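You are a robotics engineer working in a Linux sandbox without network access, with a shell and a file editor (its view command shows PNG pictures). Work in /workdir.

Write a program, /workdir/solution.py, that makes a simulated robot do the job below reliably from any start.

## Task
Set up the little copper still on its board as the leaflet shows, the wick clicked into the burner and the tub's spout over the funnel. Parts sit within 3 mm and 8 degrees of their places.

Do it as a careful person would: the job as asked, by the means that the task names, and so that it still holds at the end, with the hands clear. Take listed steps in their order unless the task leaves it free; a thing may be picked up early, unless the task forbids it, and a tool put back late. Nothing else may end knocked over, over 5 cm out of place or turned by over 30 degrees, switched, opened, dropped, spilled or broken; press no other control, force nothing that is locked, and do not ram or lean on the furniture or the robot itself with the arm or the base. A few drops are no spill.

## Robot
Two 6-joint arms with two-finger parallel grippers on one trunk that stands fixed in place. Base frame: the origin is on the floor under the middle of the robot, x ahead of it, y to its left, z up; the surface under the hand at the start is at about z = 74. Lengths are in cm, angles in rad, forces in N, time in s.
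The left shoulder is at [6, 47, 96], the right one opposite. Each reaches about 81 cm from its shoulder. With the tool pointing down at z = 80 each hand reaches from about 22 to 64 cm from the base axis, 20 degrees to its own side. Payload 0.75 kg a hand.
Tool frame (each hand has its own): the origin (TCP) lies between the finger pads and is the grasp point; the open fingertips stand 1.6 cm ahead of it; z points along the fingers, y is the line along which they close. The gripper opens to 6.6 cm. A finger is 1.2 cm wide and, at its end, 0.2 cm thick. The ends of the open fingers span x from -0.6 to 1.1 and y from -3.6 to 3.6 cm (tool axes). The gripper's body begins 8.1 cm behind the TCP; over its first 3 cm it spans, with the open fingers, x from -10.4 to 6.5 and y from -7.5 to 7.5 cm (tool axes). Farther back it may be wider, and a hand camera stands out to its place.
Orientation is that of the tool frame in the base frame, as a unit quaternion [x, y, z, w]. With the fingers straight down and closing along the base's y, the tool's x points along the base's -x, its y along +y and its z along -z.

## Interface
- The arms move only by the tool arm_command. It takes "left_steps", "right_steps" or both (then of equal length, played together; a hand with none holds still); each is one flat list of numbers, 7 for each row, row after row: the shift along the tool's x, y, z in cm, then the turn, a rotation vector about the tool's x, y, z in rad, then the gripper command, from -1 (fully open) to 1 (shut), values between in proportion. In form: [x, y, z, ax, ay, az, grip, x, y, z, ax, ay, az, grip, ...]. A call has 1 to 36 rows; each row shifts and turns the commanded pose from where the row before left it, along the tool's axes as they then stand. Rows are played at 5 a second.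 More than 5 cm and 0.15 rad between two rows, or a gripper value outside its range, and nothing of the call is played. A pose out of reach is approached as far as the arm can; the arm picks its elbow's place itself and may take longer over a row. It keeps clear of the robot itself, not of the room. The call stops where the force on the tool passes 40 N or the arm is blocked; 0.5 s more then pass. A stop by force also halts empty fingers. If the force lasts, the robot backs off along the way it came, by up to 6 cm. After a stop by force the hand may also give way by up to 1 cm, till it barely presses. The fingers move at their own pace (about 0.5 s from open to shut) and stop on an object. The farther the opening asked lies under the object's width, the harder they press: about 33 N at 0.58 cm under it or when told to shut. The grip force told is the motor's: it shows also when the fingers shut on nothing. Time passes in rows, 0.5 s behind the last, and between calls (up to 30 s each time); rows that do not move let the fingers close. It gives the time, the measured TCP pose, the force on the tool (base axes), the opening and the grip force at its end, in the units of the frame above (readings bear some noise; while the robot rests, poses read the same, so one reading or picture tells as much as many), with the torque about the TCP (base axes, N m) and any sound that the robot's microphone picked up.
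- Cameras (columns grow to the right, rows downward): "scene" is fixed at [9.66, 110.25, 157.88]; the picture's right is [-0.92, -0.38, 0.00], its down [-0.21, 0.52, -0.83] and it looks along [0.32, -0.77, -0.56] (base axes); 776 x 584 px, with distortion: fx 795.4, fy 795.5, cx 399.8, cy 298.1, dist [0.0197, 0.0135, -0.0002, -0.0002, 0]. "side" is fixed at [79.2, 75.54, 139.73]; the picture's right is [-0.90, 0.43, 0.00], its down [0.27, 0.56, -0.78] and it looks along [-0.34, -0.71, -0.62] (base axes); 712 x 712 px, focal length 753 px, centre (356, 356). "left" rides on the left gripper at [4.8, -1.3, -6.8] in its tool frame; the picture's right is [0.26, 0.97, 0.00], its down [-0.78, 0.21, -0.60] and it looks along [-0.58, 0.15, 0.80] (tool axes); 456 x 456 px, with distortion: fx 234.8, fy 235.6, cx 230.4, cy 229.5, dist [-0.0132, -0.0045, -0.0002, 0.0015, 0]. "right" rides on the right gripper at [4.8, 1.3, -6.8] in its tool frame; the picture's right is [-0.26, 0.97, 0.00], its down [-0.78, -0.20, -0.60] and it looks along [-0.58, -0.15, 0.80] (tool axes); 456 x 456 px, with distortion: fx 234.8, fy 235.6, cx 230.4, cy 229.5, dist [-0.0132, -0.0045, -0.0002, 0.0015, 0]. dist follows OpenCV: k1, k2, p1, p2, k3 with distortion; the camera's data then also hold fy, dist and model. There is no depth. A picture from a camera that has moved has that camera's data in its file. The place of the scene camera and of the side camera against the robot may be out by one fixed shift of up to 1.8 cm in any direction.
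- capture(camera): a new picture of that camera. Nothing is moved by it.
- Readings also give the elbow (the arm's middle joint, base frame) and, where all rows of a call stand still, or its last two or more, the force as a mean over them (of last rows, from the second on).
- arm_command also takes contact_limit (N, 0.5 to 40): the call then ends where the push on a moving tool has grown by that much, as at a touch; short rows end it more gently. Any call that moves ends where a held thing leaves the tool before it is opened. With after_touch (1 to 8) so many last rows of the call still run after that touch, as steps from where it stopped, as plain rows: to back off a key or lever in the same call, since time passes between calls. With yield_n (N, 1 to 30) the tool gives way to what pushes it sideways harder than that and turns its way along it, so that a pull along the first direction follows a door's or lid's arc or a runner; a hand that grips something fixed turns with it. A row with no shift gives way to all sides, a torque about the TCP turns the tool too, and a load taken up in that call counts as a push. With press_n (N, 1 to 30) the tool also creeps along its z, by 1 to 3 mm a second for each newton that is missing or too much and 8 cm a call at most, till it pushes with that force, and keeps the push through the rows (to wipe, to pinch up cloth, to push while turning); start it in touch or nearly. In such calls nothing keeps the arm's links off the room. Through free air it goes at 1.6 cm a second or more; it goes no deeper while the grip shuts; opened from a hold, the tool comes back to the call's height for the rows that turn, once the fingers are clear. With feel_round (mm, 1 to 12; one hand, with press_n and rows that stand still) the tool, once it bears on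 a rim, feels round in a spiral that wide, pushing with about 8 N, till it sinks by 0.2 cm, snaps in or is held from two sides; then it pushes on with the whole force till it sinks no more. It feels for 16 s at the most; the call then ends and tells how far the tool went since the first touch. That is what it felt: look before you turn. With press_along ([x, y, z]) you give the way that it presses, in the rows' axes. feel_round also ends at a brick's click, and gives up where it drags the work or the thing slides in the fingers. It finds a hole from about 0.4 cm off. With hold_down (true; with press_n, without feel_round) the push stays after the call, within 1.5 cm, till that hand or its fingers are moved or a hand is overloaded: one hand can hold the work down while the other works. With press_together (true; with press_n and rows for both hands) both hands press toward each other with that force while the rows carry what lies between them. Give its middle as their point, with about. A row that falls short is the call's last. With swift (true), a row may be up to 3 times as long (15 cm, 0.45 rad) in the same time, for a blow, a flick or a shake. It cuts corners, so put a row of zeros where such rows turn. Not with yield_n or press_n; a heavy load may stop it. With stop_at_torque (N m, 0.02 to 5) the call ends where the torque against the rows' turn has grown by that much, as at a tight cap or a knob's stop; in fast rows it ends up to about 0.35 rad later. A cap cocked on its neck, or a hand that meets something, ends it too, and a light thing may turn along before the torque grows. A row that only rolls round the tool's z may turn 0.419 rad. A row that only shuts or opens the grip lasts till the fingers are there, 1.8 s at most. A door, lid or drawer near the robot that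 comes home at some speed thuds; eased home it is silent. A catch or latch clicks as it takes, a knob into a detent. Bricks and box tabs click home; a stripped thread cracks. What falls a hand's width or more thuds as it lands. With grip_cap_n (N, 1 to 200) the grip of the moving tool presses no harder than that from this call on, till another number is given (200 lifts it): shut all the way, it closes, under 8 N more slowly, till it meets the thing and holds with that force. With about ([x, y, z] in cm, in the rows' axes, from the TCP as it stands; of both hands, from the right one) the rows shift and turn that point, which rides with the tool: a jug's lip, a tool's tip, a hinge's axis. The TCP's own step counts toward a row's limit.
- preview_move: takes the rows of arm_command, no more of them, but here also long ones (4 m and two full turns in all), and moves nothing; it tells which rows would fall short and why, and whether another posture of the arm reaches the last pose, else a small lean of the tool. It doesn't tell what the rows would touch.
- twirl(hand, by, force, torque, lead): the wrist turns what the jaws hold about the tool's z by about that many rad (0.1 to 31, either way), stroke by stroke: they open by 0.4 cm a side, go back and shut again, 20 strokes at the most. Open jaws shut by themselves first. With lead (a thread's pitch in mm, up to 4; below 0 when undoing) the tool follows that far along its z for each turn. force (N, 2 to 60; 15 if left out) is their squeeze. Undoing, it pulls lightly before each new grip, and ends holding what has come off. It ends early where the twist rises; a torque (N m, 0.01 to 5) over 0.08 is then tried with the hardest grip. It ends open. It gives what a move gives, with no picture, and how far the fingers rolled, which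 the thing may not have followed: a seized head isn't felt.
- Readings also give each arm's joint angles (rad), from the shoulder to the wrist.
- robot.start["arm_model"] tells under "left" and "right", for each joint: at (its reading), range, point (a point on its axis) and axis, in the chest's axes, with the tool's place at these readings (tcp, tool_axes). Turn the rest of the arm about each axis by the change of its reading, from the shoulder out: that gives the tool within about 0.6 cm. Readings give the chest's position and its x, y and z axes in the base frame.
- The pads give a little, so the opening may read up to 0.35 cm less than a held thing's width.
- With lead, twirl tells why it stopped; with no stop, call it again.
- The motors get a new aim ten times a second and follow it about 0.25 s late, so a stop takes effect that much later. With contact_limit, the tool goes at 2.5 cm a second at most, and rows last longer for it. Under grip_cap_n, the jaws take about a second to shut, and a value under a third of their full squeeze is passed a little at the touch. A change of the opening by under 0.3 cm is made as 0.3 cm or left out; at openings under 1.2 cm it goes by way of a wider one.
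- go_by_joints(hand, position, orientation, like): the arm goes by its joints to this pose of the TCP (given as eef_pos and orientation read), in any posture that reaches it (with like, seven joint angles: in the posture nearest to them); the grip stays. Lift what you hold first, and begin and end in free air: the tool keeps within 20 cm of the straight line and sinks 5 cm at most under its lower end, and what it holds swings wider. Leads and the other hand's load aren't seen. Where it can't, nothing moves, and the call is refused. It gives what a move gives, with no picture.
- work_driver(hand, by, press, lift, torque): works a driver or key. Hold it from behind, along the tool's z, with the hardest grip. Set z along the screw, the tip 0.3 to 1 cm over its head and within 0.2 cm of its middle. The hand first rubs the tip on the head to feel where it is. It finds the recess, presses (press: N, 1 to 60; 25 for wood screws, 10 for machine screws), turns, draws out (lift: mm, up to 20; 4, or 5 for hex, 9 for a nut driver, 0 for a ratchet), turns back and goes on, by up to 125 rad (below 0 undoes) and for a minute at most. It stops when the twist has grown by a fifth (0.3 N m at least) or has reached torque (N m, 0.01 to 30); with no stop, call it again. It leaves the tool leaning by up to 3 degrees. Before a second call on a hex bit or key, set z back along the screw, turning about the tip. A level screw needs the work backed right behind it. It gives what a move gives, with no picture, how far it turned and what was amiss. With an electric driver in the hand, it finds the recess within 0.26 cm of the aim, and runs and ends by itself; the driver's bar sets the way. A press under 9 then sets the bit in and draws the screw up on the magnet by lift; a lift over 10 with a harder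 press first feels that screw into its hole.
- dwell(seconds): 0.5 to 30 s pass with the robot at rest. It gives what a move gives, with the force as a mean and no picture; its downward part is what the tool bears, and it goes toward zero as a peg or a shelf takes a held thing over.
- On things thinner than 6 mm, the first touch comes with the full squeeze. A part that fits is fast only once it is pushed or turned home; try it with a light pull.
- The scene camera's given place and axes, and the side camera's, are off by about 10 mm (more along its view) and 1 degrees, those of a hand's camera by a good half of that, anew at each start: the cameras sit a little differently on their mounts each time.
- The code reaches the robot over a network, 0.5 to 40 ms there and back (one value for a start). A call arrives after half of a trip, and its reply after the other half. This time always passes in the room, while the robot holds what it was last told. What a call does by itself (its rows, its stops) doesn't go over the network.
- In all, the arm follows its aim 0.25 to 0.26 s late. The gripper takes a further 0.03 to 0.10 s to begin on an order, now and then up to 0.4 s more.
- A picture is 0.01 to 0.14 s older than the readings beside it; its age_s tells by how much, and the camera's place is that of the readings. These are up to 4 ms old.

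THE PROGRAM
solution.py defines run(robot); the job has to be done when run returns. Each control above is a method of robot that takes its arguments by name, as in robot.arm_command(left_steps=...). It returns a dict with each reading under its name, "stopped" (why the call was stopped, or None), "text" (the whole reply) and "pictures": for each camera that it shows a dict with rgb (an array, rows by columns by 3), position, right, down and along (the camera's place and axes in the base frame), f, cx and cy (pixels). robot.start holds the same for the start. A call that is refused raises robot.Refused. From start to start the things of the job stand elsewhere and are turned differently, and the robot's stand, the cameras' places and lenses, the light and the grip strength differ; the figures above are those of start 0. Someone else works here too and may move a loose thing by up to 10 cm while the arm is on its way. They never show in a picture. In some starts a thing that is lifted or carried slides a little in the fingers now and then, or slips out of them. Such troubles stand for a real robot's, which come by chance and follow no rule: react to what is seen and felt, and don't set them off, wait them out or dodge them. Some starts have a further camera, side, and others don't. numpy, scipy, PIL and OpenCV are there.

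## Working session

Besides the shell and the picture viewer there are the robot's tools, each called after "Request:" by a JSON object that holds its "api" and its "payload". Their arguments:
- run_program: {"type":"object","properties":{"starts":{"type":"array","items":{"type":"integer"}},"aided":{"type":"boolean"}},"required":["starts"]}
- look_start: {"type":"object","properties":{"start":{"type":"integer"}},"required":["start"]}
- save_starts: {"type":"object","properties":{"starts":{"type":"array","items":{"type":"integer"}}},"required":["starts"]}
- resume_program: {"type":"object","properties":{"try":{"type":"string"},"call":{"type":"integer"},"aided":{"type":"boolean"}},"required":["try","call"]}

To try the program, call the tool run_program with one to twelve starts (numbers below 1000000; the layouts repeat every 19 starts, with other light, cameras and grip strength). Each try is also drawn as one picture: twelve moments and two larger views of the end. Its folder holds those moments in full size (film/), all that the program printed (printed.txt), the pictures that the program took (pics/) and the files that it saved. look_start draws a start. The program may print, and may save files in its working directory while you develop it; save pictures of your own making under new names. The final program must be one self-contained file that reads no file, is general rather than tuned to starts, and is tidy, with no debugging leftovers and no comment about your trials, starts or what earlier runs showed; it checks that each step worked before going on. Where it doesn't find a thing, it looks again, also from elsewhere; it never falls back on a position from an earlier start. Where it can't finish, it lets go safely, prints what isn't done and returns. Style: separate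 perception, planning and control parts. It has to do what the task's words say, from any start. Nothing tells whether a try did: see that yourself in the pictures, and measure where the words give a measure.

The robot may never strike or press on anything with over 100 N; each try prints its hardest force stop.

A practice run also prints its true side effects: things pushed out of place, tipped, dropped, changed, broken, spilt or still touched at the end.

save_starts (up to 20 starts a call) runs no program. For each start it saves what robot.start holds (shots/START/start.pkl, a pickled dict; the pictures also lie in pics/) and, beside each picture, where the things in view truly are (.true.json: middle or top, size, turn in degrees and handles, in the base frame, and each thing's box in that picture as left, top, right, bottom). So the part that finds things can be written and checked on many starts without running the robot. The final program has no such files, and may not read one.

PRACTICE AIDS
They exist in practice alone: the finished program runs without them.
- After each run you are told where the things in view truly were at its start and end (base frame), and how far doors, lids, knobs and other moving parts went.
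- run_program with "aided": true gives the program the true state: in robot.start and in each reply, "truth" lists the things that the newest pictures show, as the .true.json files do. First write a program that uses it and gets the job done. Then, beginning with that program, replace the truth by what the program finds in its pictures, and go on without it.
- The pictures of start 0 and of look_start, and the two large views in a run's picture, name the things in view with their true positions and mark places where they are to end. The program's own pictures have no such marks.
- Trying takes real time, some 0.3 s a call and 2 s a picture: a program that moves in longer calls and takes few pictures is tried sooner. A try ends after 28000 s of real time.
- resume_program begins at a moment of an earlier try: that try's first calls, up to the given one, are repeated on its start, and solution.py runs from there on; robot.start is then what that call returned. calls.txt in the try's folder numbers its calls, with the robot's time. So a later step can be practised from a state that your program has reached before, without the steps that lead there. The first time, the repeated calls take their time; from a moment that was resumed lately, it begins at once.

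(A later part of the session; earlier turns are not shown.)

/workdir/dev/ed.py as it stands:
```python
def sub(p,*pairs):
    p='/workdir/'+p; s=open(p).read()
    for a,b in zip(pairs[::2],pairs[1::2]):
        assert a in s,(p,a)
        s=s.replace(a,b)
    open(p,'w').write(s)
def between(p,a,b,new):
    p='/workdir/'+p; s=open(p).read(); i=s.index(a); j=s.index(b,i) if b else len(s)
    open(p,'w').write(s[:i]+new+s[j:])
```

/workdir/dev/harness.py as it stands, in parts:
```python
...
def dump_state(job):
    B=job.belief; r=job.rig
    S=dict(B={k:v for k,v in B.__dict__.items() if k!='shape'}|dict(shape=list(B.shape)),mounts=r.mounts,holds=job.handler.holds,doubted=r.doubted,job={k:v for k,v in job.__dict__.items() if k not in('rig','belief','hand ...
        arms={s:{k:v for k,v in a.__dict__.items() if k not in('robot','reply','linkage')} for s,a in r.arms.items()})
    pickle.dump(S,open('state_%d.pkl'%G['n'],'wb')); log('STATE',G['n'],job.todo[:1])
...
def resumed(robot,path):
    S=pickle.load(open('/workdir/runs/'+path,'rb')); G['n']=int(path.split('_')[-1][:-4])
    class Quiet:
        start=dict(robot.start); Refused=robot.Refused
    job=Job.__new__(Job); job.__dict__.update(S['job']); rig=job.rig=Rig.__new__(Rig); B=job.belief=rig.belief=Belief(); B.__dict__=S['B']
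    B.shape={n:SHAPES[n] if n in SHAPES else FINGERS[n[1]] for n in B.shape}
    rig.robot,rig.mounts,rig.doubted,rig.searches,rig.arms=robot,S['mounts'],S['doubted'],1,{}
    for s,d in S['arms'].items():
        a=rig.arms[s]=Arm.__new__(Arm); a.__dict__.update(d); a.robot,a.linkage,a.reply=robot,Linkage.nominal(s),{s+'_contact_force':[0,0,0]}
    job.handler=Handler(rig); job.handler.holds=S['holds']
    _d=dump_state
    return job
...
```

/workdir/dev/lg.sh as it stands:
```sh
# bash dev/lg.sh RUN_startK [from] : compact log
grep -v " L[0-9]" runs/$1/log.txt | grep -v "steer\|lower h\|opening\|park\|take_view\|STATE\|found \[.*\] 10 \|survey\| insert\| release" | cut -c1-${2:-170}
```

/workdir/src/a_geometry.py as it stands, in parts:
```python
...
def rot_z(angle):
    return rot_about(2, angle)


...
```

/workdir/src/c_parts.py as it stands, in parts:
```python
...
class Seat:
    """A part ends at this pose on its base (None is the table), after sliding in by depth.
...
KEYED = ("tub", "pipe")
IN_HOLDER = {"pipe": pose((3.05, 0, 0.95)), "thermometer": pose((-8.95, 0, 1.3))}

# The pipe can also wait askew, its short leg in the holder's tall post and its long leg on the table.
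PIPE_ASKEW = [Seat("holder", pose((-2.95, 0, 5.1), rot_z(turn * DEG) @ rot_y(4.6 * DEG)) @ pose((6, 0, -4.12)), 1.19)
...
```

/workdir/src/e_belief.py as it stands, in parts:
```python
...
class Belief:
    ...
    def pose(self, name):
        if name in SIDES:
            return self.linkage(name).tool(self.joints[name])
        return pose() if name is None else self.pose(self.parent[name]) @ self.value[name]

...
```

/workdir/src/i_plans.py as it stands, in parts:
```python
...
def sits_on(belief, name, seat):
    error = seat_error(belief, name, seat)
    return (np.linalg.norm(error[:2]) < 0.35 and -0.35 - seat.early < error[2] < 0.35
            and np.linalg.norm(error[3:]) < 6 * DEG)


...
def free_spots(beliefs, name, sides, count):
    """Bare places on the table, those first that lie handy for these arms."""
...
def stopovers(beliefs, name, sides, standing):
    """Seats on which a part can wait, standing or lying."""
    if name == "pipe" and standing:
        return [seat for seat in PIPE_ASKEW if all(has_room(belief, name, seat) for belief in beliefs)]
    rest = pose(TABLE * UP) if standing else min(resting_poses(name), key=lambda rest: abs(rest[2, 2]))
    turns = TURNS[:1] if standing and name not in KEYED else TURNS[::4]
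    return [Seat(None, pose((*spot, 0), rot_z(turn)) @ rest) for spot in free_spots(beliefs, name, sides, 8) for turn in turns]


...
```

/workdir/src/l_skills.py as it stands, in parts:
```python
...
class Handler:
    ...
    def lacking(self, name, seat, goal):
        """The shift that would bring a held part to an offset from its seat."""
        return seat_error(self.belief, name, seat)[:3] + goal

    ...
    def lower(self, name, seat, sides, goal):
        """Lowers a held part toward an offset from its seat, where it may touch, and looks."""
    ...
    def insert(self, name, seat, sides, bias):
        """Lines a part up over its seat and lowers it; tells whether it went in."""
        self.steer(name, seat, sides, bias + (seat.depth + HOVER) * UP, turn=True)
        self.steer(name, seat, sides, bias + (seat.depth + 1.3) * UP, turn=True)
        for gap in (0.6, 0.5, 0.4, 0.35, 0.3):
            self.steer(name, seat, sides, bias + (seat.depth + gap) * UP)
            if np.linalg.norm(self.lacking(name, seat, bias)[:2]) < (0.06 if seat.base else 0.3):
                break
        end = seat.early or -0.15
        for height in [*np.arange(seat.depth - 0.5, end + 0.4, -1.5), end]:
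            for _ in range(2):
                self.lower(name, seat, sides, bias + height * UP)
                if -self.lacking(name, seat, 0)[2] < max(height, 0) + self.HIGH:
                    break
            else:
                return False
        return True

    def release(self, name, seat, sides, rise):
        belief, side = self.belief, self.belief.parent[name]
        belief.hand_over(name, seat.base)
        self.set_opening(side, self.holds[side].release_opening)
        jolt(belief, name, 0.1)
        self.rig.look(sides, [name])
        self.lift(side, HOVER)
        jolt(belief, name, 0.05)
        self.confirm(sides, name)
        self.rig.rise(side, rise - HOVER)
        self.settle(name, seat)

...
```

Request:
{"api": "run_program", "payload": {"starts": [7,0,17,12], "aided": true}}

```text
start 7: the program ran to its end; ended at 132 s after 87 calls; force stops 0; side effects: none; picture: runs/028_start7/film.png
truly, at the start (base frame, cm): still board middle [50.0, 0.1, 75.5], turned -95.0 degrees; spirit burner middle [38.4, 46.4, 75.3], turned -92.0 degrees; iron trivet middle [34.8, 36.5, 77.1], turned -10.0 degrees; copper boiler middle [53.0, 36.0, 78.4], turned -90.0 degrees; mash sieve middle [68.1, 30.0, 75.6], turned 128.0 degrees; copper helmet middle [51.6, 49.9, 77.3], turned -77.0 degrees; oak pillar middle [30.0, -21.3, 78.3], turned -102.0 degrees; cooling tub middle [48.3, -29.0, 77.9], turned -179.0 degrees; copper coil middle [32.8, -39.5, 78.2], turned -111.0 degrees; swan neck pipe middle [32.0, 0.7, 79.5], turned -98.0 degrees; dial thermometer middle [60.9, 20.6, 75.7], turned -152.0 degrees; blue flask middle [37.5, -27.2, 76.8], turned 107.0 degrees; small funnel middle [37.2, -20.0, 75.5], turned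 -107.0 degrees; wick plug middle [37.9, 27.0, 75.0], turned 93.0 degrees; pipe holder middle [32.4, 3.7, 76.5], turned -98.0 degrees
truly, at the end (base frame, cm): still board middle [50.0, 0.1, 75.5], turned -95.0 degrees; spirit burner middle [50.6, 8.0, 76.7], turned 160.0 degrees; iron trivet middle [34.8, 36.5, 77.1], turned -10.0 degrees; copper boiler middle [53.0, 36.0, 78.4], turned -90.0 degrees; mash sieve middle [68.1, 30.0, 75.6], turned 128.0 degrees; copper helmet middle [51.6, 49.9, 77.3], turned -77.0 degrees; oak pillar middle [30.0, -21.3, 78.3], turned -102.0 degrees; cooling tub middle [48.3, -29.0, 77.9], turned -179.0 degrees; copper coil middle [32.8, -39.5, 78.2], turned -111.0 degrees; swan neck pipe middle [32.0, 0.7, 79.5], turned -98.0 degrees; dial thermometer middle [60.9, 20.6, 75.7], turned -152.0 degrees; blue flask middle [37.5, -27.2, 76.8], turned 107.0 degrees; small funnel middle [37.2, -20.0, 75.5], turned -107.0 degrees; wick plug middle [37.9, 27.0, 75.0], turned 93.0 degrees; pipe holder middle [32.4, 3.7, 76.5], turned -98.0 degrees; leaflet middle [77.0, 0.4, 87.3], turned -94.0 degrees
 self.stocked else self.take_stock()
    ~~~~~~~~~^^
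  File "solution.py", line 8, in step
    else: _s()
          ~~^^
  File "<string>", line 76, in step_
  File "<string>", line 74, in dump_state
_pickle.PicklingError: Can't pickle <class '<run_path>.Hold'>: import of module '<run_path>' failed

start 0: the program ran to its end; ended at 126 s after 77 calls; force stops 0; side effects: trial sieve is still touched; picture: runs/028_start0/film.png
truly, at the start (base frame, cm): still board middle [53.0, 5.0, 75.5], turned -90.0 degrees; spirit burner middle [42.5, 47.9, 75.3], turned 29.0 degrees; iron trivet middle [45.8, 27.8, 77.1], turned -105.0 degrees; copper boiler middle [61.6, 29.0, 78.4], turned -88.0 degrees; mash sieve middle [66.6, 11.0, 75.6], turned -98.0 degrees; copper helmet middle [51.6, 43.9, 77.3], turned -105.0 degrees; oak pillar middle [64.6, -38.1, 78.3], turned 83.0 degrees; cooling tub middle [61.6, -27.6, 77.9], turned -1.0 degrees; copper coil middle [65.1, -7.6, 78.2], turned 12.0 degrees; swan neck pipe middle [35.2, -1.8, 79.5], turned -88.0 degrees; dial thermometer middle [39.6, 15.7, 75.7], turned 118.0 degrees; blue flask middle [62.5, -17.8, 76.8], turned 169.0 degrees; small funnel middle [44.1, -20.7, 75.5], turned 142.0 degrees; wick plug middle [34.2, 31.1, 75.0], turned 54.0 degrees; pipe holder middle [35.1, 1.2, 76.5], turned -88.0 degrees
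truly, at the end (base frame, cm): still board middle [53.0, 5.0, 75.5], turned -90.0 degrees; spirit burner middle [42.5, 47.9, 75.3], turned 29.0 degrees; iron trivet middle [45.8, 27.8, 77.1], turned -105.0 degrees; copper boiler middle [61.6, 29.0, 78.4], turned -88.0 degrees; mash sieve middle [58.0, 53.7, 75.6], turned 3.0 degrees; copper helmet middle [51.6, 43.9, 77.3], turned -105.0 degrees; oak pillar middle [64.6, -38.1, 78.3], turned 83.0 degrees; cooling tub middle [61.6, -27.6, 77.9], turned -1.0 degrees; copper coil middle [65.1, -7.6, 78.2], turned 12.0 degrees; swan neck pipe middle [35.2, -1.8, 79.5], turned -88.0 degrees; dial thermometer middle [39.6, 15.7, 75.7], turned 118.0 degrees; blue flask middle [62.5, -17.8, 76.8], turned 169.0 degrees; small funnel middle [44.1, -20.7, 75.5], turned 142.0 degrees; wick plug middle [34.2, 31.1, 75.0], turned 54.0 degrees
Trying again: the sieve does not go into its place
 self.stocked else self.take_stock()
    ~~~~~~~~~^^
  File "solution.py", line 8, in step
    else: _s()
          ~~^^
  File "<string>", line 76, in step_
  File "<string>", line 74, in dump_state
_pickle.PicklingError: Can't pickle <class '<run_path>.Hold'>: import of module '<run_path>' failed

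start 17: the program ran to its end; ended at 132 s after 73 calls; force stops 0; side effects: none; picture: runs/028_start17/film.png
truly, at the start (base frame, cm): still board middle [48.5, 9.4, 75.5], turned -91.0 degrees; spirit burner middle [29.1, 46.4, 75.3], turned -27.0 degrees; iron trivet middle [35.7, 34.2, 77.1], turned -169.0 degrees; copper boiler middle [53.6, 35.5, 78.4], turned 0.0 degrees; mash sieve middle [61.6, 23.7, 75.6], turned -14.0 degrees; copper helmet middle [52.7, 55.1, 77.3], turned -131.0 degrees; oak pillar middle [59.0, -12.2, 78.3], turned 93.0 degrees; cooling tub middle [59.7, -31.9, 77.9], turned 124.0 degrees; copper coil middle [45.4, -26.3, 78.2], turned -151.0 degrees; swan neck pipe middle [30.9, 6.3, 79.5], turned -92.0 degrees; dial thermometer middle [36.2, 23.2, 75.7], turned -13.0 degrees; blue flask middle [28.5, -18.6, 76.8], turned -121.0 degrees; small funnel middle [34.0, -38.9, 75.5], turned -162.0 degrees; wick plug middle [62.3, 9.8, 75.0], turned 62.0 degrees; pipe holder middle [31.0, 9.3, 76.5], turned -92.0 degrees; leaflet middle [78.5, 6.4, 87.3], turned -86.0 degrees
truly, at the end (base frame, cm): still board middle [48.5, 9.4, 75.5], turned -91.0 degrees; spirit burner middle [48.6, 17.4, 76.7], turned -179.0 degrees; iron trivet middle [35.7, 34.2, 77.1], turned -169.0 degrees; copper boiler middle [53.6, 35.5, 78.4], turned 0.0 degrees; mash sieve middle [61.6, 23.7, 75.6], turned -14.0 degrees; copper helmet middle [52.7, 55.1, 77.3], turned -131.0 degrees; oak pillar middle [59.0, -12.2, 78.3], turned 93.0 degrees; cooling tub middle [59.7, -31.9, 77.9], turned 124.0 degrees; copper coil middle [45.4, -26.3, 78.2], turned -151.0 degrees; swan neck pipe middle [30.9, 6.3, 79.5], turned -92.0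 degrees; dial thermometer middle [36.2, 23.2, 75.7], turned -13.0 degrees; blue flask middle [28.5, -18.6, 76.8], turned -121.0 degrees; small funnel middle [34.0, -38.9, 75.5], turned -162.0 degrees; wick plug middle [62.3, 9.8, 75.0], turned 62.0 degrees; pipe holder middle [31.0, 9.3, 76.5], turned -92.0 degrees; leaflet middle [78.5, 6.4, 87.3], turned -86.0 degrees
 self.stocked else self.take_stock()
    ~~~~~~~~~^^
  File "solution.py", line 8, in step
    else: _s()
          ~~^^
  File "<string>", line 76, in step_
  File "<string>", line 74, in dump_state
_pickle.PicklingError: Can't pickle <class '<run_path>.Hold'>: import of module '<run_path>' failed

start 12: the program ran to its end; ended at 150 s after 104 calls; force stops 0; side effects: none; picture: runs/028_start12/film.png
truly, at the start (base frame, cm): still board middle [49.3, 6.5, 75.5], turned 102.0 degrees; spirit burner middle [46.0, 51.5, 75.3], turned -4.0 degrees; iron trivet middle [34.6, 37.8, 77.1], turned 138.0 degrees; copper boiler middle [49.4, 33.4, 78.4], turned -101.0 degrees; mash sieve middle [60.3, 52.7, 75.6], turned 167.0 degrees; copper helmet middle [72.5, 41.8, 77.3], turned 8.0 degrees; oak pillar middle [49.7, -36.4, 78.3], turned 177.0 degrees; cooling tub middle [69.0, -23.0, 77.9], turned 146.0 degrees; copper coil middle [33.4, -17.5, 78.2], turned -20.0 degrees; swan neck pipe middle [29.9, 7.7, 79.5], turned -89.0 degrees; dial thermometer middle [29.7, 19.7, 77.0], turned -89.0 degrees; blue flask middle [47.7, -19.0, 76.8], turned 119.0 degrees; small funnel middle [38.7, -28.2, 75.5], turned -173.0 degrees; wick plug middle [26.3, 1.2, 75.0], turned -61.0 degrees; pipe holder middle [29.9, 10.7, 76.5], turned -89.0 degrees; leaflet middle [70.5,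 10.2, 87.3], turned -91.0 degrees
truly, at the end (base frame, cm): still board middle [49.2, 6.6, 75.5], turned 102.0 degrees; spirit burner middle [50.9, -1.3, 76.7], turned -171.0 degrees; iron trivet middle [34.6, 37.8, 77.1], turned 138.0 degrees; copper boiler middle [49.4, 33.4, 78.4], turned -101.0 degrees; mash sieve middle [60.3, 52.7, 75.6], turned 167.0 degrees; copper helmet middle [72.5, 41.8, 77.3], turned 8.0 degrees; oak pillar middle [49.7, -36.4, 78.3], turned 177.0 degrees; cooling tub middle [69.0, -23.0, 77.9], turned 146.0 degrees; copper coil middle [33.4, -17.5, 78.2], turned -20.0 degrees; swan neck pipe middle [29.9, 7.7, 79.5], turned -89.0 degrees; dial thermometer middle [29.7, 19.7, 77.0], turned -89.0 degrees; blue flask middle [47.7, -19.0, 76.8], turned 119.0 degrees; small funnel middle [38.7, -28.2, 75.5], turned -173.0 degrees; wick plug middle [26.3, 1.2, 75.0], turned -61.0 degrees; leaflet middle [70.5, 10.2, 87.3], turned -91.0 degrees; pipe holder middle [29.9, 10.7, 76.5], turned -89.0 degrees
 self.stocked else self.take_stock()
    ~~~~~~~~~^^
  File "solution.py", line 8, in step
    else: _s()
          ~~^^
  File "<string>", line 76, in step_
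  File "<string>", line 74, in dump_state
_pickle.PicklingError: Can't pickle <class '<run_path>.Hold'>: import of module '<run_path>' failed
```

```bash
cd /workdir && sed -i "s/holds=job.handler.holds,/holds={s:h.__dict__ for s,h in job.handler.holds.items()},/; s/job.handler.holds=S\['holds'\]/job.handler.holds={s:Hold(**h) for s,h in S['holds'].items()}/" dev/harness.py && grep -A60 "pick sieve" runs/028_start0/log.txt | cut -c1-190; for k in 7 17 12; do bash dev/lg.sh 028_start$k | head -14; done
```

```text
  76.5 c30  pick sieve col(left [66.44 11.27 77.53] lean44 b-11 rise10.5)
  88.0 c32   L1 l sieve=96 moved [-0.11 -0.13  0.  ] |  w3.50
  89.3 c34   L2 l sieve=91 moved [-0.03 -0.02  0.  ] |  w3.50
  90.5 c36   L3 l sieve=95 moved [ 0.06 -0.01  0.  ] |  w3.50
  92.7 c39   L4 l sieve=95 moved [ 0.   -0.01  0.  ] |  w3.50
  94.0 c41   L5 l sieve=96 moved [0.02 0.01 0.  ] |  w3.50
  95.0 c42   opening 0.00 -> 1.34
  97.7 c44   L6 l sieve=96 inhand [-0.11  0.13  0.08] |  w1.34
  99.4 c45  place sieve seat(None [58. 54. 74.])
 103.8 c47   L7 l sieve=88 inhand [ 0.02 -0.02 -0.06] |  w1.34
 103.8 c47   insert sieve seat(None [58. 54. 74.]) ['left'] [0 0 0]
 105.3 c49    L8 l sieve=91 inhand [-0.   -0.    0.01] |  w1.34
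 105.3 c49    steer h2.50 lack [-0.21  0.18 -0.03] tilt [-0.1  0.7  0. ] doubt 0.30  F [ 3. -1.  2.]
 106.3 c51    L9 l sieve=92 inhand [-0.  0.  0.] |  w1.34
 106.3 c51    steer h1.30 lack [0.08 0.09 0.19] tilt [0.1 0.8 0. ] doubt 0.30  F [ 3. -1.  4.]
 112.0 c57    L10 l sieve=93 inhand [-0.    0.    0.01] |  w1.34
 112.0 c57    steer h0.60 lack [-0.06  0.08  0.06] tilt [0.  0.7 0. ] doubt 0.30  F [4. 0. 2.]
 112.9 c59    L11 l sieve=93 inhand [-0.  0.  0.] |  w1.34
 112.9 c59    lower h-0.15 lack [-0.07  0.13 -0.47] tilt [-0.1  0.7  0. ] doubt 0.31  F [-2. -0.  6.]
 114.0 c61    L12 l sieve=94 inhand [0.   0.04 0.  ] |  w1.34
 114.0 c61    lower h-0.15 lack [-0.17  0.1  -0.44] tilt [0.3 0.4 0. ] doubt 0.32  F [ 2. -1.  9.]
 114.0 c61   insert sieve seat(None [58. 54. 74.]) ['left'] [0 0 0]
 115.3 c63    L13 l sieve=93 inhand [-0.01 -0.    0.02] |  w1.34
 115.3 c63    steer h2.50 lack [0.19 0.17 0.29] tilt [1.  0.2 0. ] doubt 0.31  F [14. -2. -6.]
 118.5 c67    L14 l sieve=95 inhand [-0. -0. -0.] |  w1.34
 118.5 c67    steer h1.30 lack [0.07 0.13 0.23] tilt [0.2 0.1 0. ] doubt 0.31  F [ 6. -1.  2.]
 124.1 c73    L15 l sieve=93 inhand [ 0. -0.  0.] |  w1.34
 124.1 c73    steer h0.60 lack [0.08 0.01 0.27] tilt [0.3 0.3 0. ] doubt 0.31  F [ 6. -0.  2.]
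 125.1 c75    L16 l sieve=94 inhand [-0.    0.    0.01] |  w1.34
 125.1 c75    lower h-0.15 lack [ 0.03 -0.01 -0.45] tilt [0.2 0.6 0. ] doubt 0.32  F [-1.  1.  5.]
 126.2 c77    L17 l sieve=92 inhand [ 0.03  0.   -0.05] |  w1.34
 126.2 c77    lower h-0.15 lack [-0.06 -0.03 -0.42] tilt [0.5 0.4 0. ] doubt 0.33  F [-14.   2.  13.]
 126.2 c77   TROUBLE in place the sieve does not go into its place
 126.2 c77  Traceback (most recent call last):
  File "<string>", line 92, in run
  File "solution.py", line 10, in run
    job.run()
    ~~~~~~~^^
  File "/workdir/src/m_job.py", line 60, in run
    self.step() if self.stocked else self.take_stock()
    ~~~~~~~~~^^
  File "solution.py", line 8, in step
    else: _s()
          ~~^^
  File "<string>", line 76, in step_
  File "<string>", line 74, in dump_state
_pickle.PicklingError: Can't pickle <class '<run_path>.Hold'>: import of module '<run_path>' failed

 126.2 c77  END real 176 cpu 60
  34.8 c24  find_again wick
  75.5 c30   found ['wick'] 2 {'wick': (0.91, [38.2, 28.7, 75.1], 90, -85)} 4.2s
  75.5 c30  pick burner col(left [38.58 46.81 76.59] lean19 b68 rise10.5)
 100.1 c51  place burner seat(board )
 131.9 c87    settle burner [ 0.06  0.07 -0.    0.13 -0.17  0.  ]
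 131.9 c87  Traceback (most recent call last):
  File "<string>", line 92, in run
  File "solution.py", line 10, in run
    job.run()
    ~~~~~~~^^
  File "/workdir/src/m_job.py", line 60, in run
    self.step() if self.stocked else self.take_stock()
    ~~~~~~~~~^^
  File "solution.py", line 8, in step
  32.5 c24  find_again wick
  74.0 c29   found ['wick'] 2 {'wick': (0.85, [62.7, 11.4, 75.0], 90, -116)} 4.3s
  74.0 c29  pick burner col(left [28.99 46.63 76.59] lean19 b131 rise10.5)
 103.9 c47  place burner seat(board )
 131.6 c73    settle burner [ 0.04  0.04 -0.02 -0.   -0.28  0.  ]
 131.6 c73  Traceback (most recent call last):
  File "<string>", line 92, in run
  File "solution.py", line 10, in run
    job.run()
    ~~~~~~~^^
  File "/workdir/src/m_job.py", line 60, in run
    self.step() if self.stocked else self.take_stock()
    ~~~~~~~~~^^
  File "solution.py", line 8, in step
  31.4 c24  find_again wick
  71.2 c28   found ['wick'] 2 {'wick': (0.82, [27.4, -0.4, 75.0], 89, 119)} 4.2s
  71.2 c28  pick burner col(left [47.4  50.65 76.55] lean35 b97 rise10.5)
  92.3 c42  place burner seat(board )
 150.2 c104    settle burner [-0.04  0.13 -0.02  0.01 -0.16  0.  ]
 150.2 c104  Traceback (most recent call last):
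  File "<string>", line 92, in run
  File "solution.py", line 10, in run
    job.run()
    ~~~~~~~^^
  File "/workdir/src/m_job.py", line 60, in run
    self.step() if self.stocked else self.take_stock()
    ~~~~~~~~~^^
  File "solution.py", line 8, in step
```

```bash
cd /workdir && python - <<'E'
exec(open('/workdir/dev/ed.py').read())
sub('src/l_skills.py','''        end = seat.early or -0.15
''','''        if seat.base is None:
            return self.touch_down(name, seat, sides)
        end = seat.early or -0.15
''','''    def release(self''','''    def touch_down(self, name, seat, sides):
        """Lowers a part onto the table until it sinks no more."""
        self.lower(name, seat, sides, -0.15 * UP)
        for _ in range(5):
            height = -self.lacking(name, seat, 0)[2]
            self.lower(name, seat, sides, (height - 0.35) * UP)
            if height + self.lacking(name, seat, 0)[2] < 0.12:
                return height < 0.8
        return False

    def release(self''')
sub('src/i_plans.py','''    return [Seat(None, pose((*spot, 0), rot_z(turn)) @ rest) for spot in free_spots(beliefs, name, sides, 8) for turn in turns]
''','''    seats = [Seat(None, pose((*spot, 0), rot_z(turn)) @ rest) for spot in free_spots(beliefs, name, sides, 8) for turn in turns]
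    if name == "thermometer" and not sits_on(beliefs[0], name, THERMOMETER_POST):
        seats.insert(0, THERMOMETER_POST)
    return seats
''')
sub('src/c_parts.py','''# The pipe can also wait askew''','''THERMOMETER_POST = Seat("holder", IN_HOLDER["thermometer"], 1.64)

# The pipe can also wait askew''','''pose((-8.95, 0, 1.3))}

THERM''','''pose((-8.95, 0, 1.3))}
THERM''')
E
python dev/t7.py 1 1 2 13
```

```text
1  the r44->38,-10 bur l10(27) 9
2  the l44->30,7 bur l20(24) 3
13  the l44->50,46 bur l20(27) 3
```

Request:
{"api": "run_program", "payload": {"starts": [7,2,17,12], "aided": true}}

```text
start 7: the program ran to its end; ended at 321 s after 240 calls; force stops 0; side effects: none; picture: runs/029_start7/film.png
truly, at the start (base frame, cm): still board middle [50.0, 0.1, 75.5], turned -95.0 degrees; spirit burner middle [38.4, 46.4, 75.3], turned -92.0 degrees; iron trivet middle [34.8, 36.5, 77.1], turned -10.0 degrees; copper boiler middle [53.0, 36.0, 78.4], turned -90.0 degrees; mash sieve middle [68.1, 30.0, 75.6], turned 128.0 degrees; copper helmet middle [51.6, 49.9, 77.3], turned -77.0 degrees; oak pillar middle [30.0, -21.3, 78.3], turned -102.0 degrees; cooling tub middle [48.3, -29.0, 77.9], turned -179.0 degrees; copper coil middle [32.8, -39.5, 78.2], turned -111.0 degrees; swan neck pipe middle [32.0, 0.7, 79.5], turned -98.0 degrees; dial thermometer middle [60.9, 20.6, 75.7], turned -152.0 degrees; blue flask middle [37.5, -27.2, 76.8], turned 107.0 degrees; small funnel middle [37.2, -20.0, 75.5], turned -107.0 degrees; wick plug middle [37.9, 27.0, 75.0], turned 93.0 degrees; pipe holder middle [32.4, 3.7, 76.5], turned -98.0 degrees
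truly, at the end (base frame, cm): still board middle [50.1, 0.1, 75.5], turned -95.0 degrees; spirit burner middle [50.8, 8.2, 76.7], turned 163.0 degrees; iron trivet middle [34.8, 36.5, 77.1], turned -10.0 degrees; copper boiler middle [53.0, 36.0, 78.4], turned -90.0 degrees; mash sieve middle [68.1, 30.0, 75.6], turned 128.0 degrees; copper helmet middle [51.6, 49.9, 77.3], turned -77.0 degrees; oak pillar middle [30.0, -21.3, 78.3], turned -102.0 degrees; cooling tub middle [48.3, -29.0, 77.9], turned -179.0 degrees; copper coil middle [32.8, -39.5, 78.2], turned -111.0 degrees; swan neck pipe middle [32.0, 0.7, 79.5], turned -98.0 degrees; dial thermometer middle [60.9, 20.6, 75.7], turned -152.0 degrees; blue flask middle [37.5, -27.2, 76.8], turned 107.0 degrees; small funnel middle [37.2, -20.0, 75.5], turned -107.0 degrees; wick plug middle [50.8, 8.2, 78.4], turned 99.0 degrees
Trying again: the wick is not where it was believed to be
Trying again: the wick has not clicked
Trying again: the wick does not sit in its place
Trying again: no hand can bring the wick to its place

start 2: the program ran to its end; ended at 524 s after 528 calls; force stops 0; side effects: none; picture: runs/029_start2/film.png
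truly, at the start (base frame, cm): still board middle [47.5, 4.9, 75.5], turned -89.0 degrees; spirit burner middle [53.6, 25.4, 75.3], turned -166.0 degrees; iron trivet middle [41.8, 28.8, 77.1], turned -163.0 degrees; copper boiler middle [63.1, 39.5, 78.4], turned 45.0 degrees; mash sieve middle [39.0, 54.2, 75.6], turned -135.0 degrees; copper helmet middle [44.2, 41.7, 77.3], turned 51.0 degrees; oak pillar middle [58.7, -27.5, 78.3], turned -18.0 degrees; cooling tub middle [56.3, -17.1, 77.9], turned -168.0 degrees; copper coil middle [39.1, -40.0, 78.2], turned 157.0 degrees; swan neck pipe middle [30.8, -4.1, 79.5], turned -90.0 degrees; dial thermometer middle [59.4, 0.7, 75.7], turned 30.0 degrees; blue flask middle [34.0, -27.4, 76.8], turned -66.0 degrees; small funnel middle [37.8, -17.7, 75.5], turned -22.0 degrees; wick plug middle [57.8, 17.7, 75.0], turned 45.0 degrees; pipe holder middle [30.8, -1.1, 76.5], turned -90.0 degrees
truly, at the end (base frame, cm): still board middle [47.5, 5.0, 75.5], turned -89.0 degrees; spirit burner middle [47.3, 13.0, 76.7], turned 175.0 degrees; iron trivet middle [41.8, 28.8, 77.1], turned -163.0 degrees; copper boiler middle [63.1, 39.5, 78.4], turned 45.0 degrees; mash sieve middle [39.0, 54.2, 75.6], turned -135.0 degrees; copper helmet middle [44.2, 41.7, 77.3], turned 51.0 degrees; oak pillar middle [58.7, -27.5, 78.3], turned -18.0 degrees; cooling tub middle [56.3, -17.1, 77.9], turned -168.0 degrees; copper coil middle [39.1, -40.0, 78.2], turned 157.0 degrees; swan neck pipe middle [30.6, -4.3, 79.5], turned -90.0 degrees; dial thermometer middle [30.5, 7.7, 77.0], turned -70.0 degrees; blue flask middle [34.0, -27.4, 76.8], turned -66.0 degrees; small funnel middle [37.8, -17.7, 75.5], turned -22.0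 degrees; wick plug middle [47.3, 13.1, 78.5], turned 159.0 degrees
Trying again: the thermometer does not go into its place
Trying again: the thermometer does not go into its place
Trying again: the fingers did not close on the wick as they should
Trying again: the fingers did not close on the wick as they should

start 17: the program ran to its end; ended at 286 s after 213 calls; force stops 0; side effects: none; picture: runs/029_start17/film.png
truly, at the start (base frame, cm): still board middle [48.5, 9.4, 75.5], turned -91.0 degrees; spirit burner middle [29.1, 46.4, 75.3], turned -27.0 degrees; iron trivet middle [35.7, 34.2, 77.1], turned -169.0 degrees; copper boiler middle [53.6, 35.5, 78.4], turned 0.0 degrees; mash sieve middle [61.6, 23.7, 75.6], turned -14.0 degrees; copper helmet middle [52.7, 55.1, 77.3], turned -131.0 degrees; oak pillar middle [59.0, -12.2, 78.3], turned 93.0 degrees; cooling tub middle [59.7, -31.9, 77.9], turned 124.0 degrees; copper coil middle [45.4, -26.3, 78.2], turned -151.0 degrees; swan neck pipe middle [30.9, 6.3, 79.5], turned -92.0 degrees; dial thermometer middle [36.2, 23.2, 75.7], turned -13.0 degrees; blue flask middle [28.5, -18.6, 76.8], turned -121.0 degrees; small funnel middle [34.0, -38.9, 75.5], turned -162.0 degrees; wick plug middle [62.3, 9.8, 75.0], turned 62.0 degrees; pipe holder middle [31.0, 9.3, 76.5], turned -92.0 degrees; leaflet middle [78.5, 6.4, 87.3], turned -86.0 degrees
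truly, at the end (base frame, cm): still board middle [48.5, 9.4, 75.5], turned -91.0 degrees; spirit burner middle [48.5, 17.4, 76.7], turned -176.0 degrees; iron trivet middle [35.7, 34.2, 77.1], turned -169.0 degrees; copper boiler middle [53.6, 35.5, 78.4], turned 0.0 degrees; mash sieve middle [61.6, 23.7, 75.6], turned -14.0 degrees; copper helmet middle [52.7, 55.1, 77.3], turned -131.0 degrees; oak pillar middle [59.0, -12.2, 78.3], turned 93.0 degrees; cooling tub middle [59.7, -31.9, 77.9], turned 124.0 degrees; copper coil middle [45.4, -26.3, 78.2], turned -151.0 degrees; swan neck pipe middle [30.9, 6.3, 79.5], turned -92.0 degrees; dial thermometer middle [36.2, 23.2, 75.7], turned -13.0 degrees; blue flask middle [28.5, -18.6, 76.8], turned -121.0 degrees; small funnel middle [34.0, -38.9, 75.5], turned -162.0 degrees; wick plug middle [48.5, 17.4, 78.5], turned 175.0 degrees; pipe holder middle [31.0, 9.3, 76.5], turned -92.0 degrees; leaflet middle [78.5, 6.4, 87.3], turned -86.0 degrees
Trying again: the right arm stopped: out of reach
^^^^^^^^^^^^^^^^^^^^^^^^^^^
  File "<string>", line 17, in g
           ~~~~~~~~~~~~^^
Refused: it found no way there; nothing moved

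start 12: the program ran to its end; ended at 278 s after 186 calls; force stops 0; side effects: none; picture: runs/029_start12/film.png
truly, at the start (base frame, cm): still board middle [49.3, 6.5, 75.5], turned 102.0 degrees; spirit burner middle [46.0, 51.5, 75.3], turned -4.0 degrees; iron trivet middle [34.6, 37.8, 77.1], turned 138.0 degrees; copper boiler middle [49.4, 33.4, 78.4], turned -101.0 degrees; mash sieve middle [60.3, 52.7, 75.6], turned 167.0 degrees; copper helmet middle [72.5, 41.8, 77.3], turned 8.0 degrees; oak pillar middle [49.7, -36.4, 78.3], turned 177.0 degrees; cooling tub middle [69.0, -23.0, 77.9], turned 146.0 degrees; copper coil middle [33.4, -17.5, 78.2], turned -20.0 degrees; swan neck pipe middle [29.9, 7.7, 79.5], turned -89.0 degrees; dial thermometer middle [29.7, 19.7, 77.0], turned -89.0 degrees; blue flask middle [47.7, -19.0, 76.8], turned 119.0 degrees; small funnel middle [38.7, -28.2, 75.5], turned -173.0 degrees; wick plug middle [26.3, 1.2, 75.0], turned -61.0 degrees; pipe holder middle [29.9, 10.7, 76.5], turned -89.0 degrees; leaflet middle [70.5, 10.2, 87.3], turned -91.0 degrees
truly, at the end (base frame, cm): still board middle [49.3, 6.5, 75.5], turned 102.0 degrees; spirit burner middle [50.9, -1.2, 76.7], turned -139.0 degrees; iron trivet middle [34.6, 37.8, 77.1], turned 138.0 degrees; copper boiler middle [49.4, 33.4, 78.4], turned -101.0 degrees; mash sieve middle [60.3, 52.7, 75.6], turned 167.0 degrees; copper helmet middle [72.5, 41.8, 77.3], turned 8.0 degrees; oak pillar middle [49.7, -36.4, 78.3], turned 177.0 degrees; cooling tub middle [69.0, -23.0, 77.9], turned 146.0 degrees; copper coil middle [33.4, -17.5, 78.2], turned -20.0 degrees; swan neck pipe middle [29.9, 7.7, 79.5], turned -89.0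 degrees; dial thermometer middle [29.7, 19.7, 77.0], turned -89.0 degrees; blue flask middle [47.7, -19.0, 76.8], turned 119.0 degrees; small funnel middle [38.7, -28.2, 75.5], turned -173.0 degrees; wick plug middle [50.9, -1.2, 78.5], turned -124.0 degrees; pipe holder middle [29.9, 10.7, 76.5], turned -89.0 degrees
Trying again: the fingers did not close on the wick as they should
Trying again: no hand can bring the wick to its place
Trying again: no hand can bring the wick to its place
Trying again: no hand can bring the wick to its place
```

```bash
cd /workdir && wc -l src/*.py && cat solution.py && cat dev/harness.py && cat dev/lg.sh
```

```text
   140 src/a_geometry.py
   173 src/b_shapes.py
   249 src/c_parts.py
   167 src/d_picture.py
   146 src/e_belief.py
   110 src/f_tracker.py
   239 src/g_finder.py
   138 src/h_space.py
   355 src/i_plans.py
   111 src/j_arm.py
   159 src/k_rig.py
   232 src/l_skills.py
    65 src/m_job.py
  2284 total
exec(open('/workdir/dev/harness.py').read())
@guarded
def run(robot):
    job=Job(robot); job.MOST_TROUBLES=3; Handler.RETRIES=Handler.RETRIES[:2]
    _s=job.step
    def step():
        if job.todo[0]=='trivet': job.todo=[]
        else: _s()
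    job.step=step
    job.run()
import os
os.environ['OMP_NUM_THREADS']='1'; os.environ['OPENBLAS_NUM_THREADS']='1'
exec(open('/workdir/dev/util.py').read())
import traceback,functools
cv2.setNumThreads(1)
np.set_printoptions(precision=2,suppress=True,linewidth=200)
LOGF=None; G=dict(n=0,t=0.,truth={},t0=time.time(),depth=0,pic=0)
def log(*a):
    global LOGF
    if LOGF is None: LOGF=open('log.txt','w'); os.makedirs('looks',exist_ok=True)
    print('%6.1f c%d'%(G['t'],G['n']),' '*G['depth'],*a,file=LOGF,flush=True)
class Spy:
    def __init__(s,r): s.r=r; s.start=r.start; s.Refused=r.Refused
    def __getattr__(s,k):
        f=getattr(s.r,k)
        def g(**kw):
            out=f(**kw); G['n']+=1; G['t']=out.get('time_s',G['t'])
            if k=='capture' and out.get('truth'): G['truth']=truth_poses(out['truth'])
            if out.get('stopped') or 'sound' in out.get('text','').lower() or 'heard' in out.get('text','').lower(): log('REPLY',k,out.get('stopped'),[l for l in out['text'].split('\n') if 'sound' in l.lower() or 'heard' in l.lower()])
            G['last']=out if k!='capture' else G.get('last')
            return out
        return g
def short(a):
    if isinstance(a,Column): return 'col(%s %s lean%d b%d rise%.1f)'%(a.side,a.tool[:3,3],angle_between(-a.tool[:3,2],UP)/DEG,heading(-a.tool[:3,0])/DEG,a.rise)
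    if isinstance(a,Seat): return 'seat(%s %s)'%(a.base,a.place[:3,3] if a.base is None else '')
    if isinstance(a,np.ndarray): return str(a) if a.size<=6 else '..'
    if isinstance(a,list) and a and not isinstance(a[0],str): return '..'
    if isinstance(a,float): return '%.2f'%a
    return str(a)[:60]
def trace(cls,*names):
    for n in names:
        def mk(f,n):
            def g(s,*a,**k):
                log(n,*map(short,a)); G['depth']+=1
                try: return f(s,*a,**k)
                except Trouble as e: log('TROUBLE in',n,e); raise
                finally: G['depth']-=1
            return g
        if hasattr(cls,n): setattr(cls,n,mk(getattr(cls,n),n))
trace(Handler,'pick','place','insert','release','press_wick','lower_by_touch'); trace(Rig,'park','survey','find_again','take_view'); trace(Job,'inspect')
_track=track
def track(B,pic,watched):
    G['pic']+=1; i=G['pic']; B0=B.branch(); t=time.process_time(); sc=_track(B,pic,watched); t=time.process_time()-t
    pickle.dump(({k:v for k,v in B0.__dict__.items() if k!='shape'}|dict(shape=list(B0.shape)),pic.side,pic.arms,watched,dict(rgb=cv2.imencode('.png',pic.rgb)[1],f=pic.focal[0],fy=pic.focal[1],cx=pic.centre[0],cy=pic.centre[1],dist=pic.dist,position=pic.told[:3,3],right=pic.told[:3,0],down=pic.told[:3,1],along=pic.told[:3,2]),B.value,B.parent,G['truth']),open('looks/%03d.pkl'%i,'wb')) if not G.get('light') else None
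    w=watched[0] if watched else None; extra=''
    if w in SEATS and B.parent.get(w) in SIDES:
        extra='inhand %s'%difference(B.value[w],B0.value[w])[:3]
    elif w in B.value: extra='moved %s'%difference(B.pose(w),B0.pose(w))[:3]
    log('L%d %s %s=%d'%(i,pic.side[0],w,100*sc.get(w,-.01)),extra,'|',' '.join('%s%d'%(n[:3],100*v) for n,v in sc.items() if n!=w),'w%.2f'%pic.arms[pic.side][1])
    return sc
for _n in ('steer','lower'):
    def mk(f,n):
        def g(s,name,seat,sides,goal,**k):
            f(s,name,seat,sides,goal,**k); side=s.belief.parent[name]; T=G['truth']; tr=''
            if name in T and seat.base in T and name not in('pipe','wick'): tr='true %s'%(apply(T[seat.base],seat.place[:3,3])-T[name][:3,3]+goal)
            log(n,'h%.2f lack %s tilt %s doubt %.2f'%(goal[2],s.lacking(name,seat,goal),(seat_error(s.belief,name,seat)[3:]/DEG).round(1),s.belief.doubt(name,seat.base)),tr,'F',np.array(s.rig.arms[side].reply[side+'_contact_force']).round())
        return g
    setattr(Handler,_n,mk(getattr(Handler,_n),_n))
_open=Handler.set_opening
def so(s,side,o,*a):
    _open(s,side,o,*a); log('opening %.2f -> %.2f'%(o,s.rig.arms[side].width))
Handler.set_opening=so
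_settle=Handler.settle
def se(s,name,seat): log('settle',name,seat_error(s.belief,name,seat)*[1,1,1,57,57,57]); return _settle(s,name,seat)
Handler.settle=se
_ft=find_things
def find_things(B,pics,names,**k):
    t=time.process_time(); m=_ft(B,pics,names,**k)
    log('found',list(names),len(pics),{n:(round(float(v),2),B.pose(n)[:3,3].round(1).tolist(),int(angle_between(B.pose(n)[:3,2],UP)/DEG),int(heading(B.pose(n)[:3,0 if upright(B.pose(n)) else 2])/DEG)) for n,v in m.items()},'%.1fs'%(time.process_time()-t)); return m
def dump_state(job):
    B=job.belief; r=job.rig
    S=dict(B={k:v for k,v in B.__dict__.items() if k!='shape'}|dict(shape=list(B.shape)),mounts=r.mounts,holds={s:h.__dict__ for s,h in job.handler.holds.items()},doubted=r.doubted,job={k:v for k,v in job.__dict__.items() if k not in('rig','belief','handler','take_stock','step')},
        arms={s:{k:v for k,v in a.__dict__.items() if k not in('robot','reply','linkage')} for s,a in r.arms.items()})
    pickle.dump(S,open('state_%d.pkl'%G['n'],'wb')); log('STATE',G['n'],job.todo[:1])
_step=Job.step
def step_(s): dump_state(s); return _step(s)
Job.step=step_
def resumed(robot,path):
    S=pickle.load(open('/workdir/runs/'+path,'rb')); G['n']=int(path.split('_')[-1][:-4])
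    class Quiet:
        start=dict(robot.start); Refused=robot.Refused
    job=Job.__new__(Job); job.__dict__.update(S['job']); rig=job.rig=Rig.__new__(Rig); B=job.belief=rig.belief=Belief(); B.__dict__=S['B']
    B.shape={n:SHAPES[n] if n in SHAPES else FINGERS[n[1]] for n in B.shape}
    rig.robot,rig.mounts,rig.doubted,rig.searches,rig.arms=robot,S['mounts'],S['doubted'],1,{}
    for s,d in S['arms'].items():
        a=rig.arms[s]=Arm.__new__(Arm); a.__dict__.update(d); a.robot,a.linkage,a.reply=robot,Linkage.nominal(s),{s+'_contact_force':[0,0,0]}
    job.handler=Handler(rig); job.handler.holds={s:Hold(**h) for s,h in S['holds'].items()}
    _d=dump_state
    return job
def guarded(f):
    def run(robot):
        try: f(Spy(robot))
        except Exception: log(traceback.format_exc()); print(traceback.format_exc()[-300:])
        log('END real %.0f cpu %.0f'%(time.time()-G['t0'],time.process_time()))
    return run
# bash dev/lg.sh RUN_startK [from] : compact log
grep -v " L[0-9]" runs/$1/log.txt | grep -v "steer\|lower h\|opening\|park\|take_view\|STATE\|found \[.*\] 10 \|survey\| insert\| release" | cut -c1-${2:-170}
```

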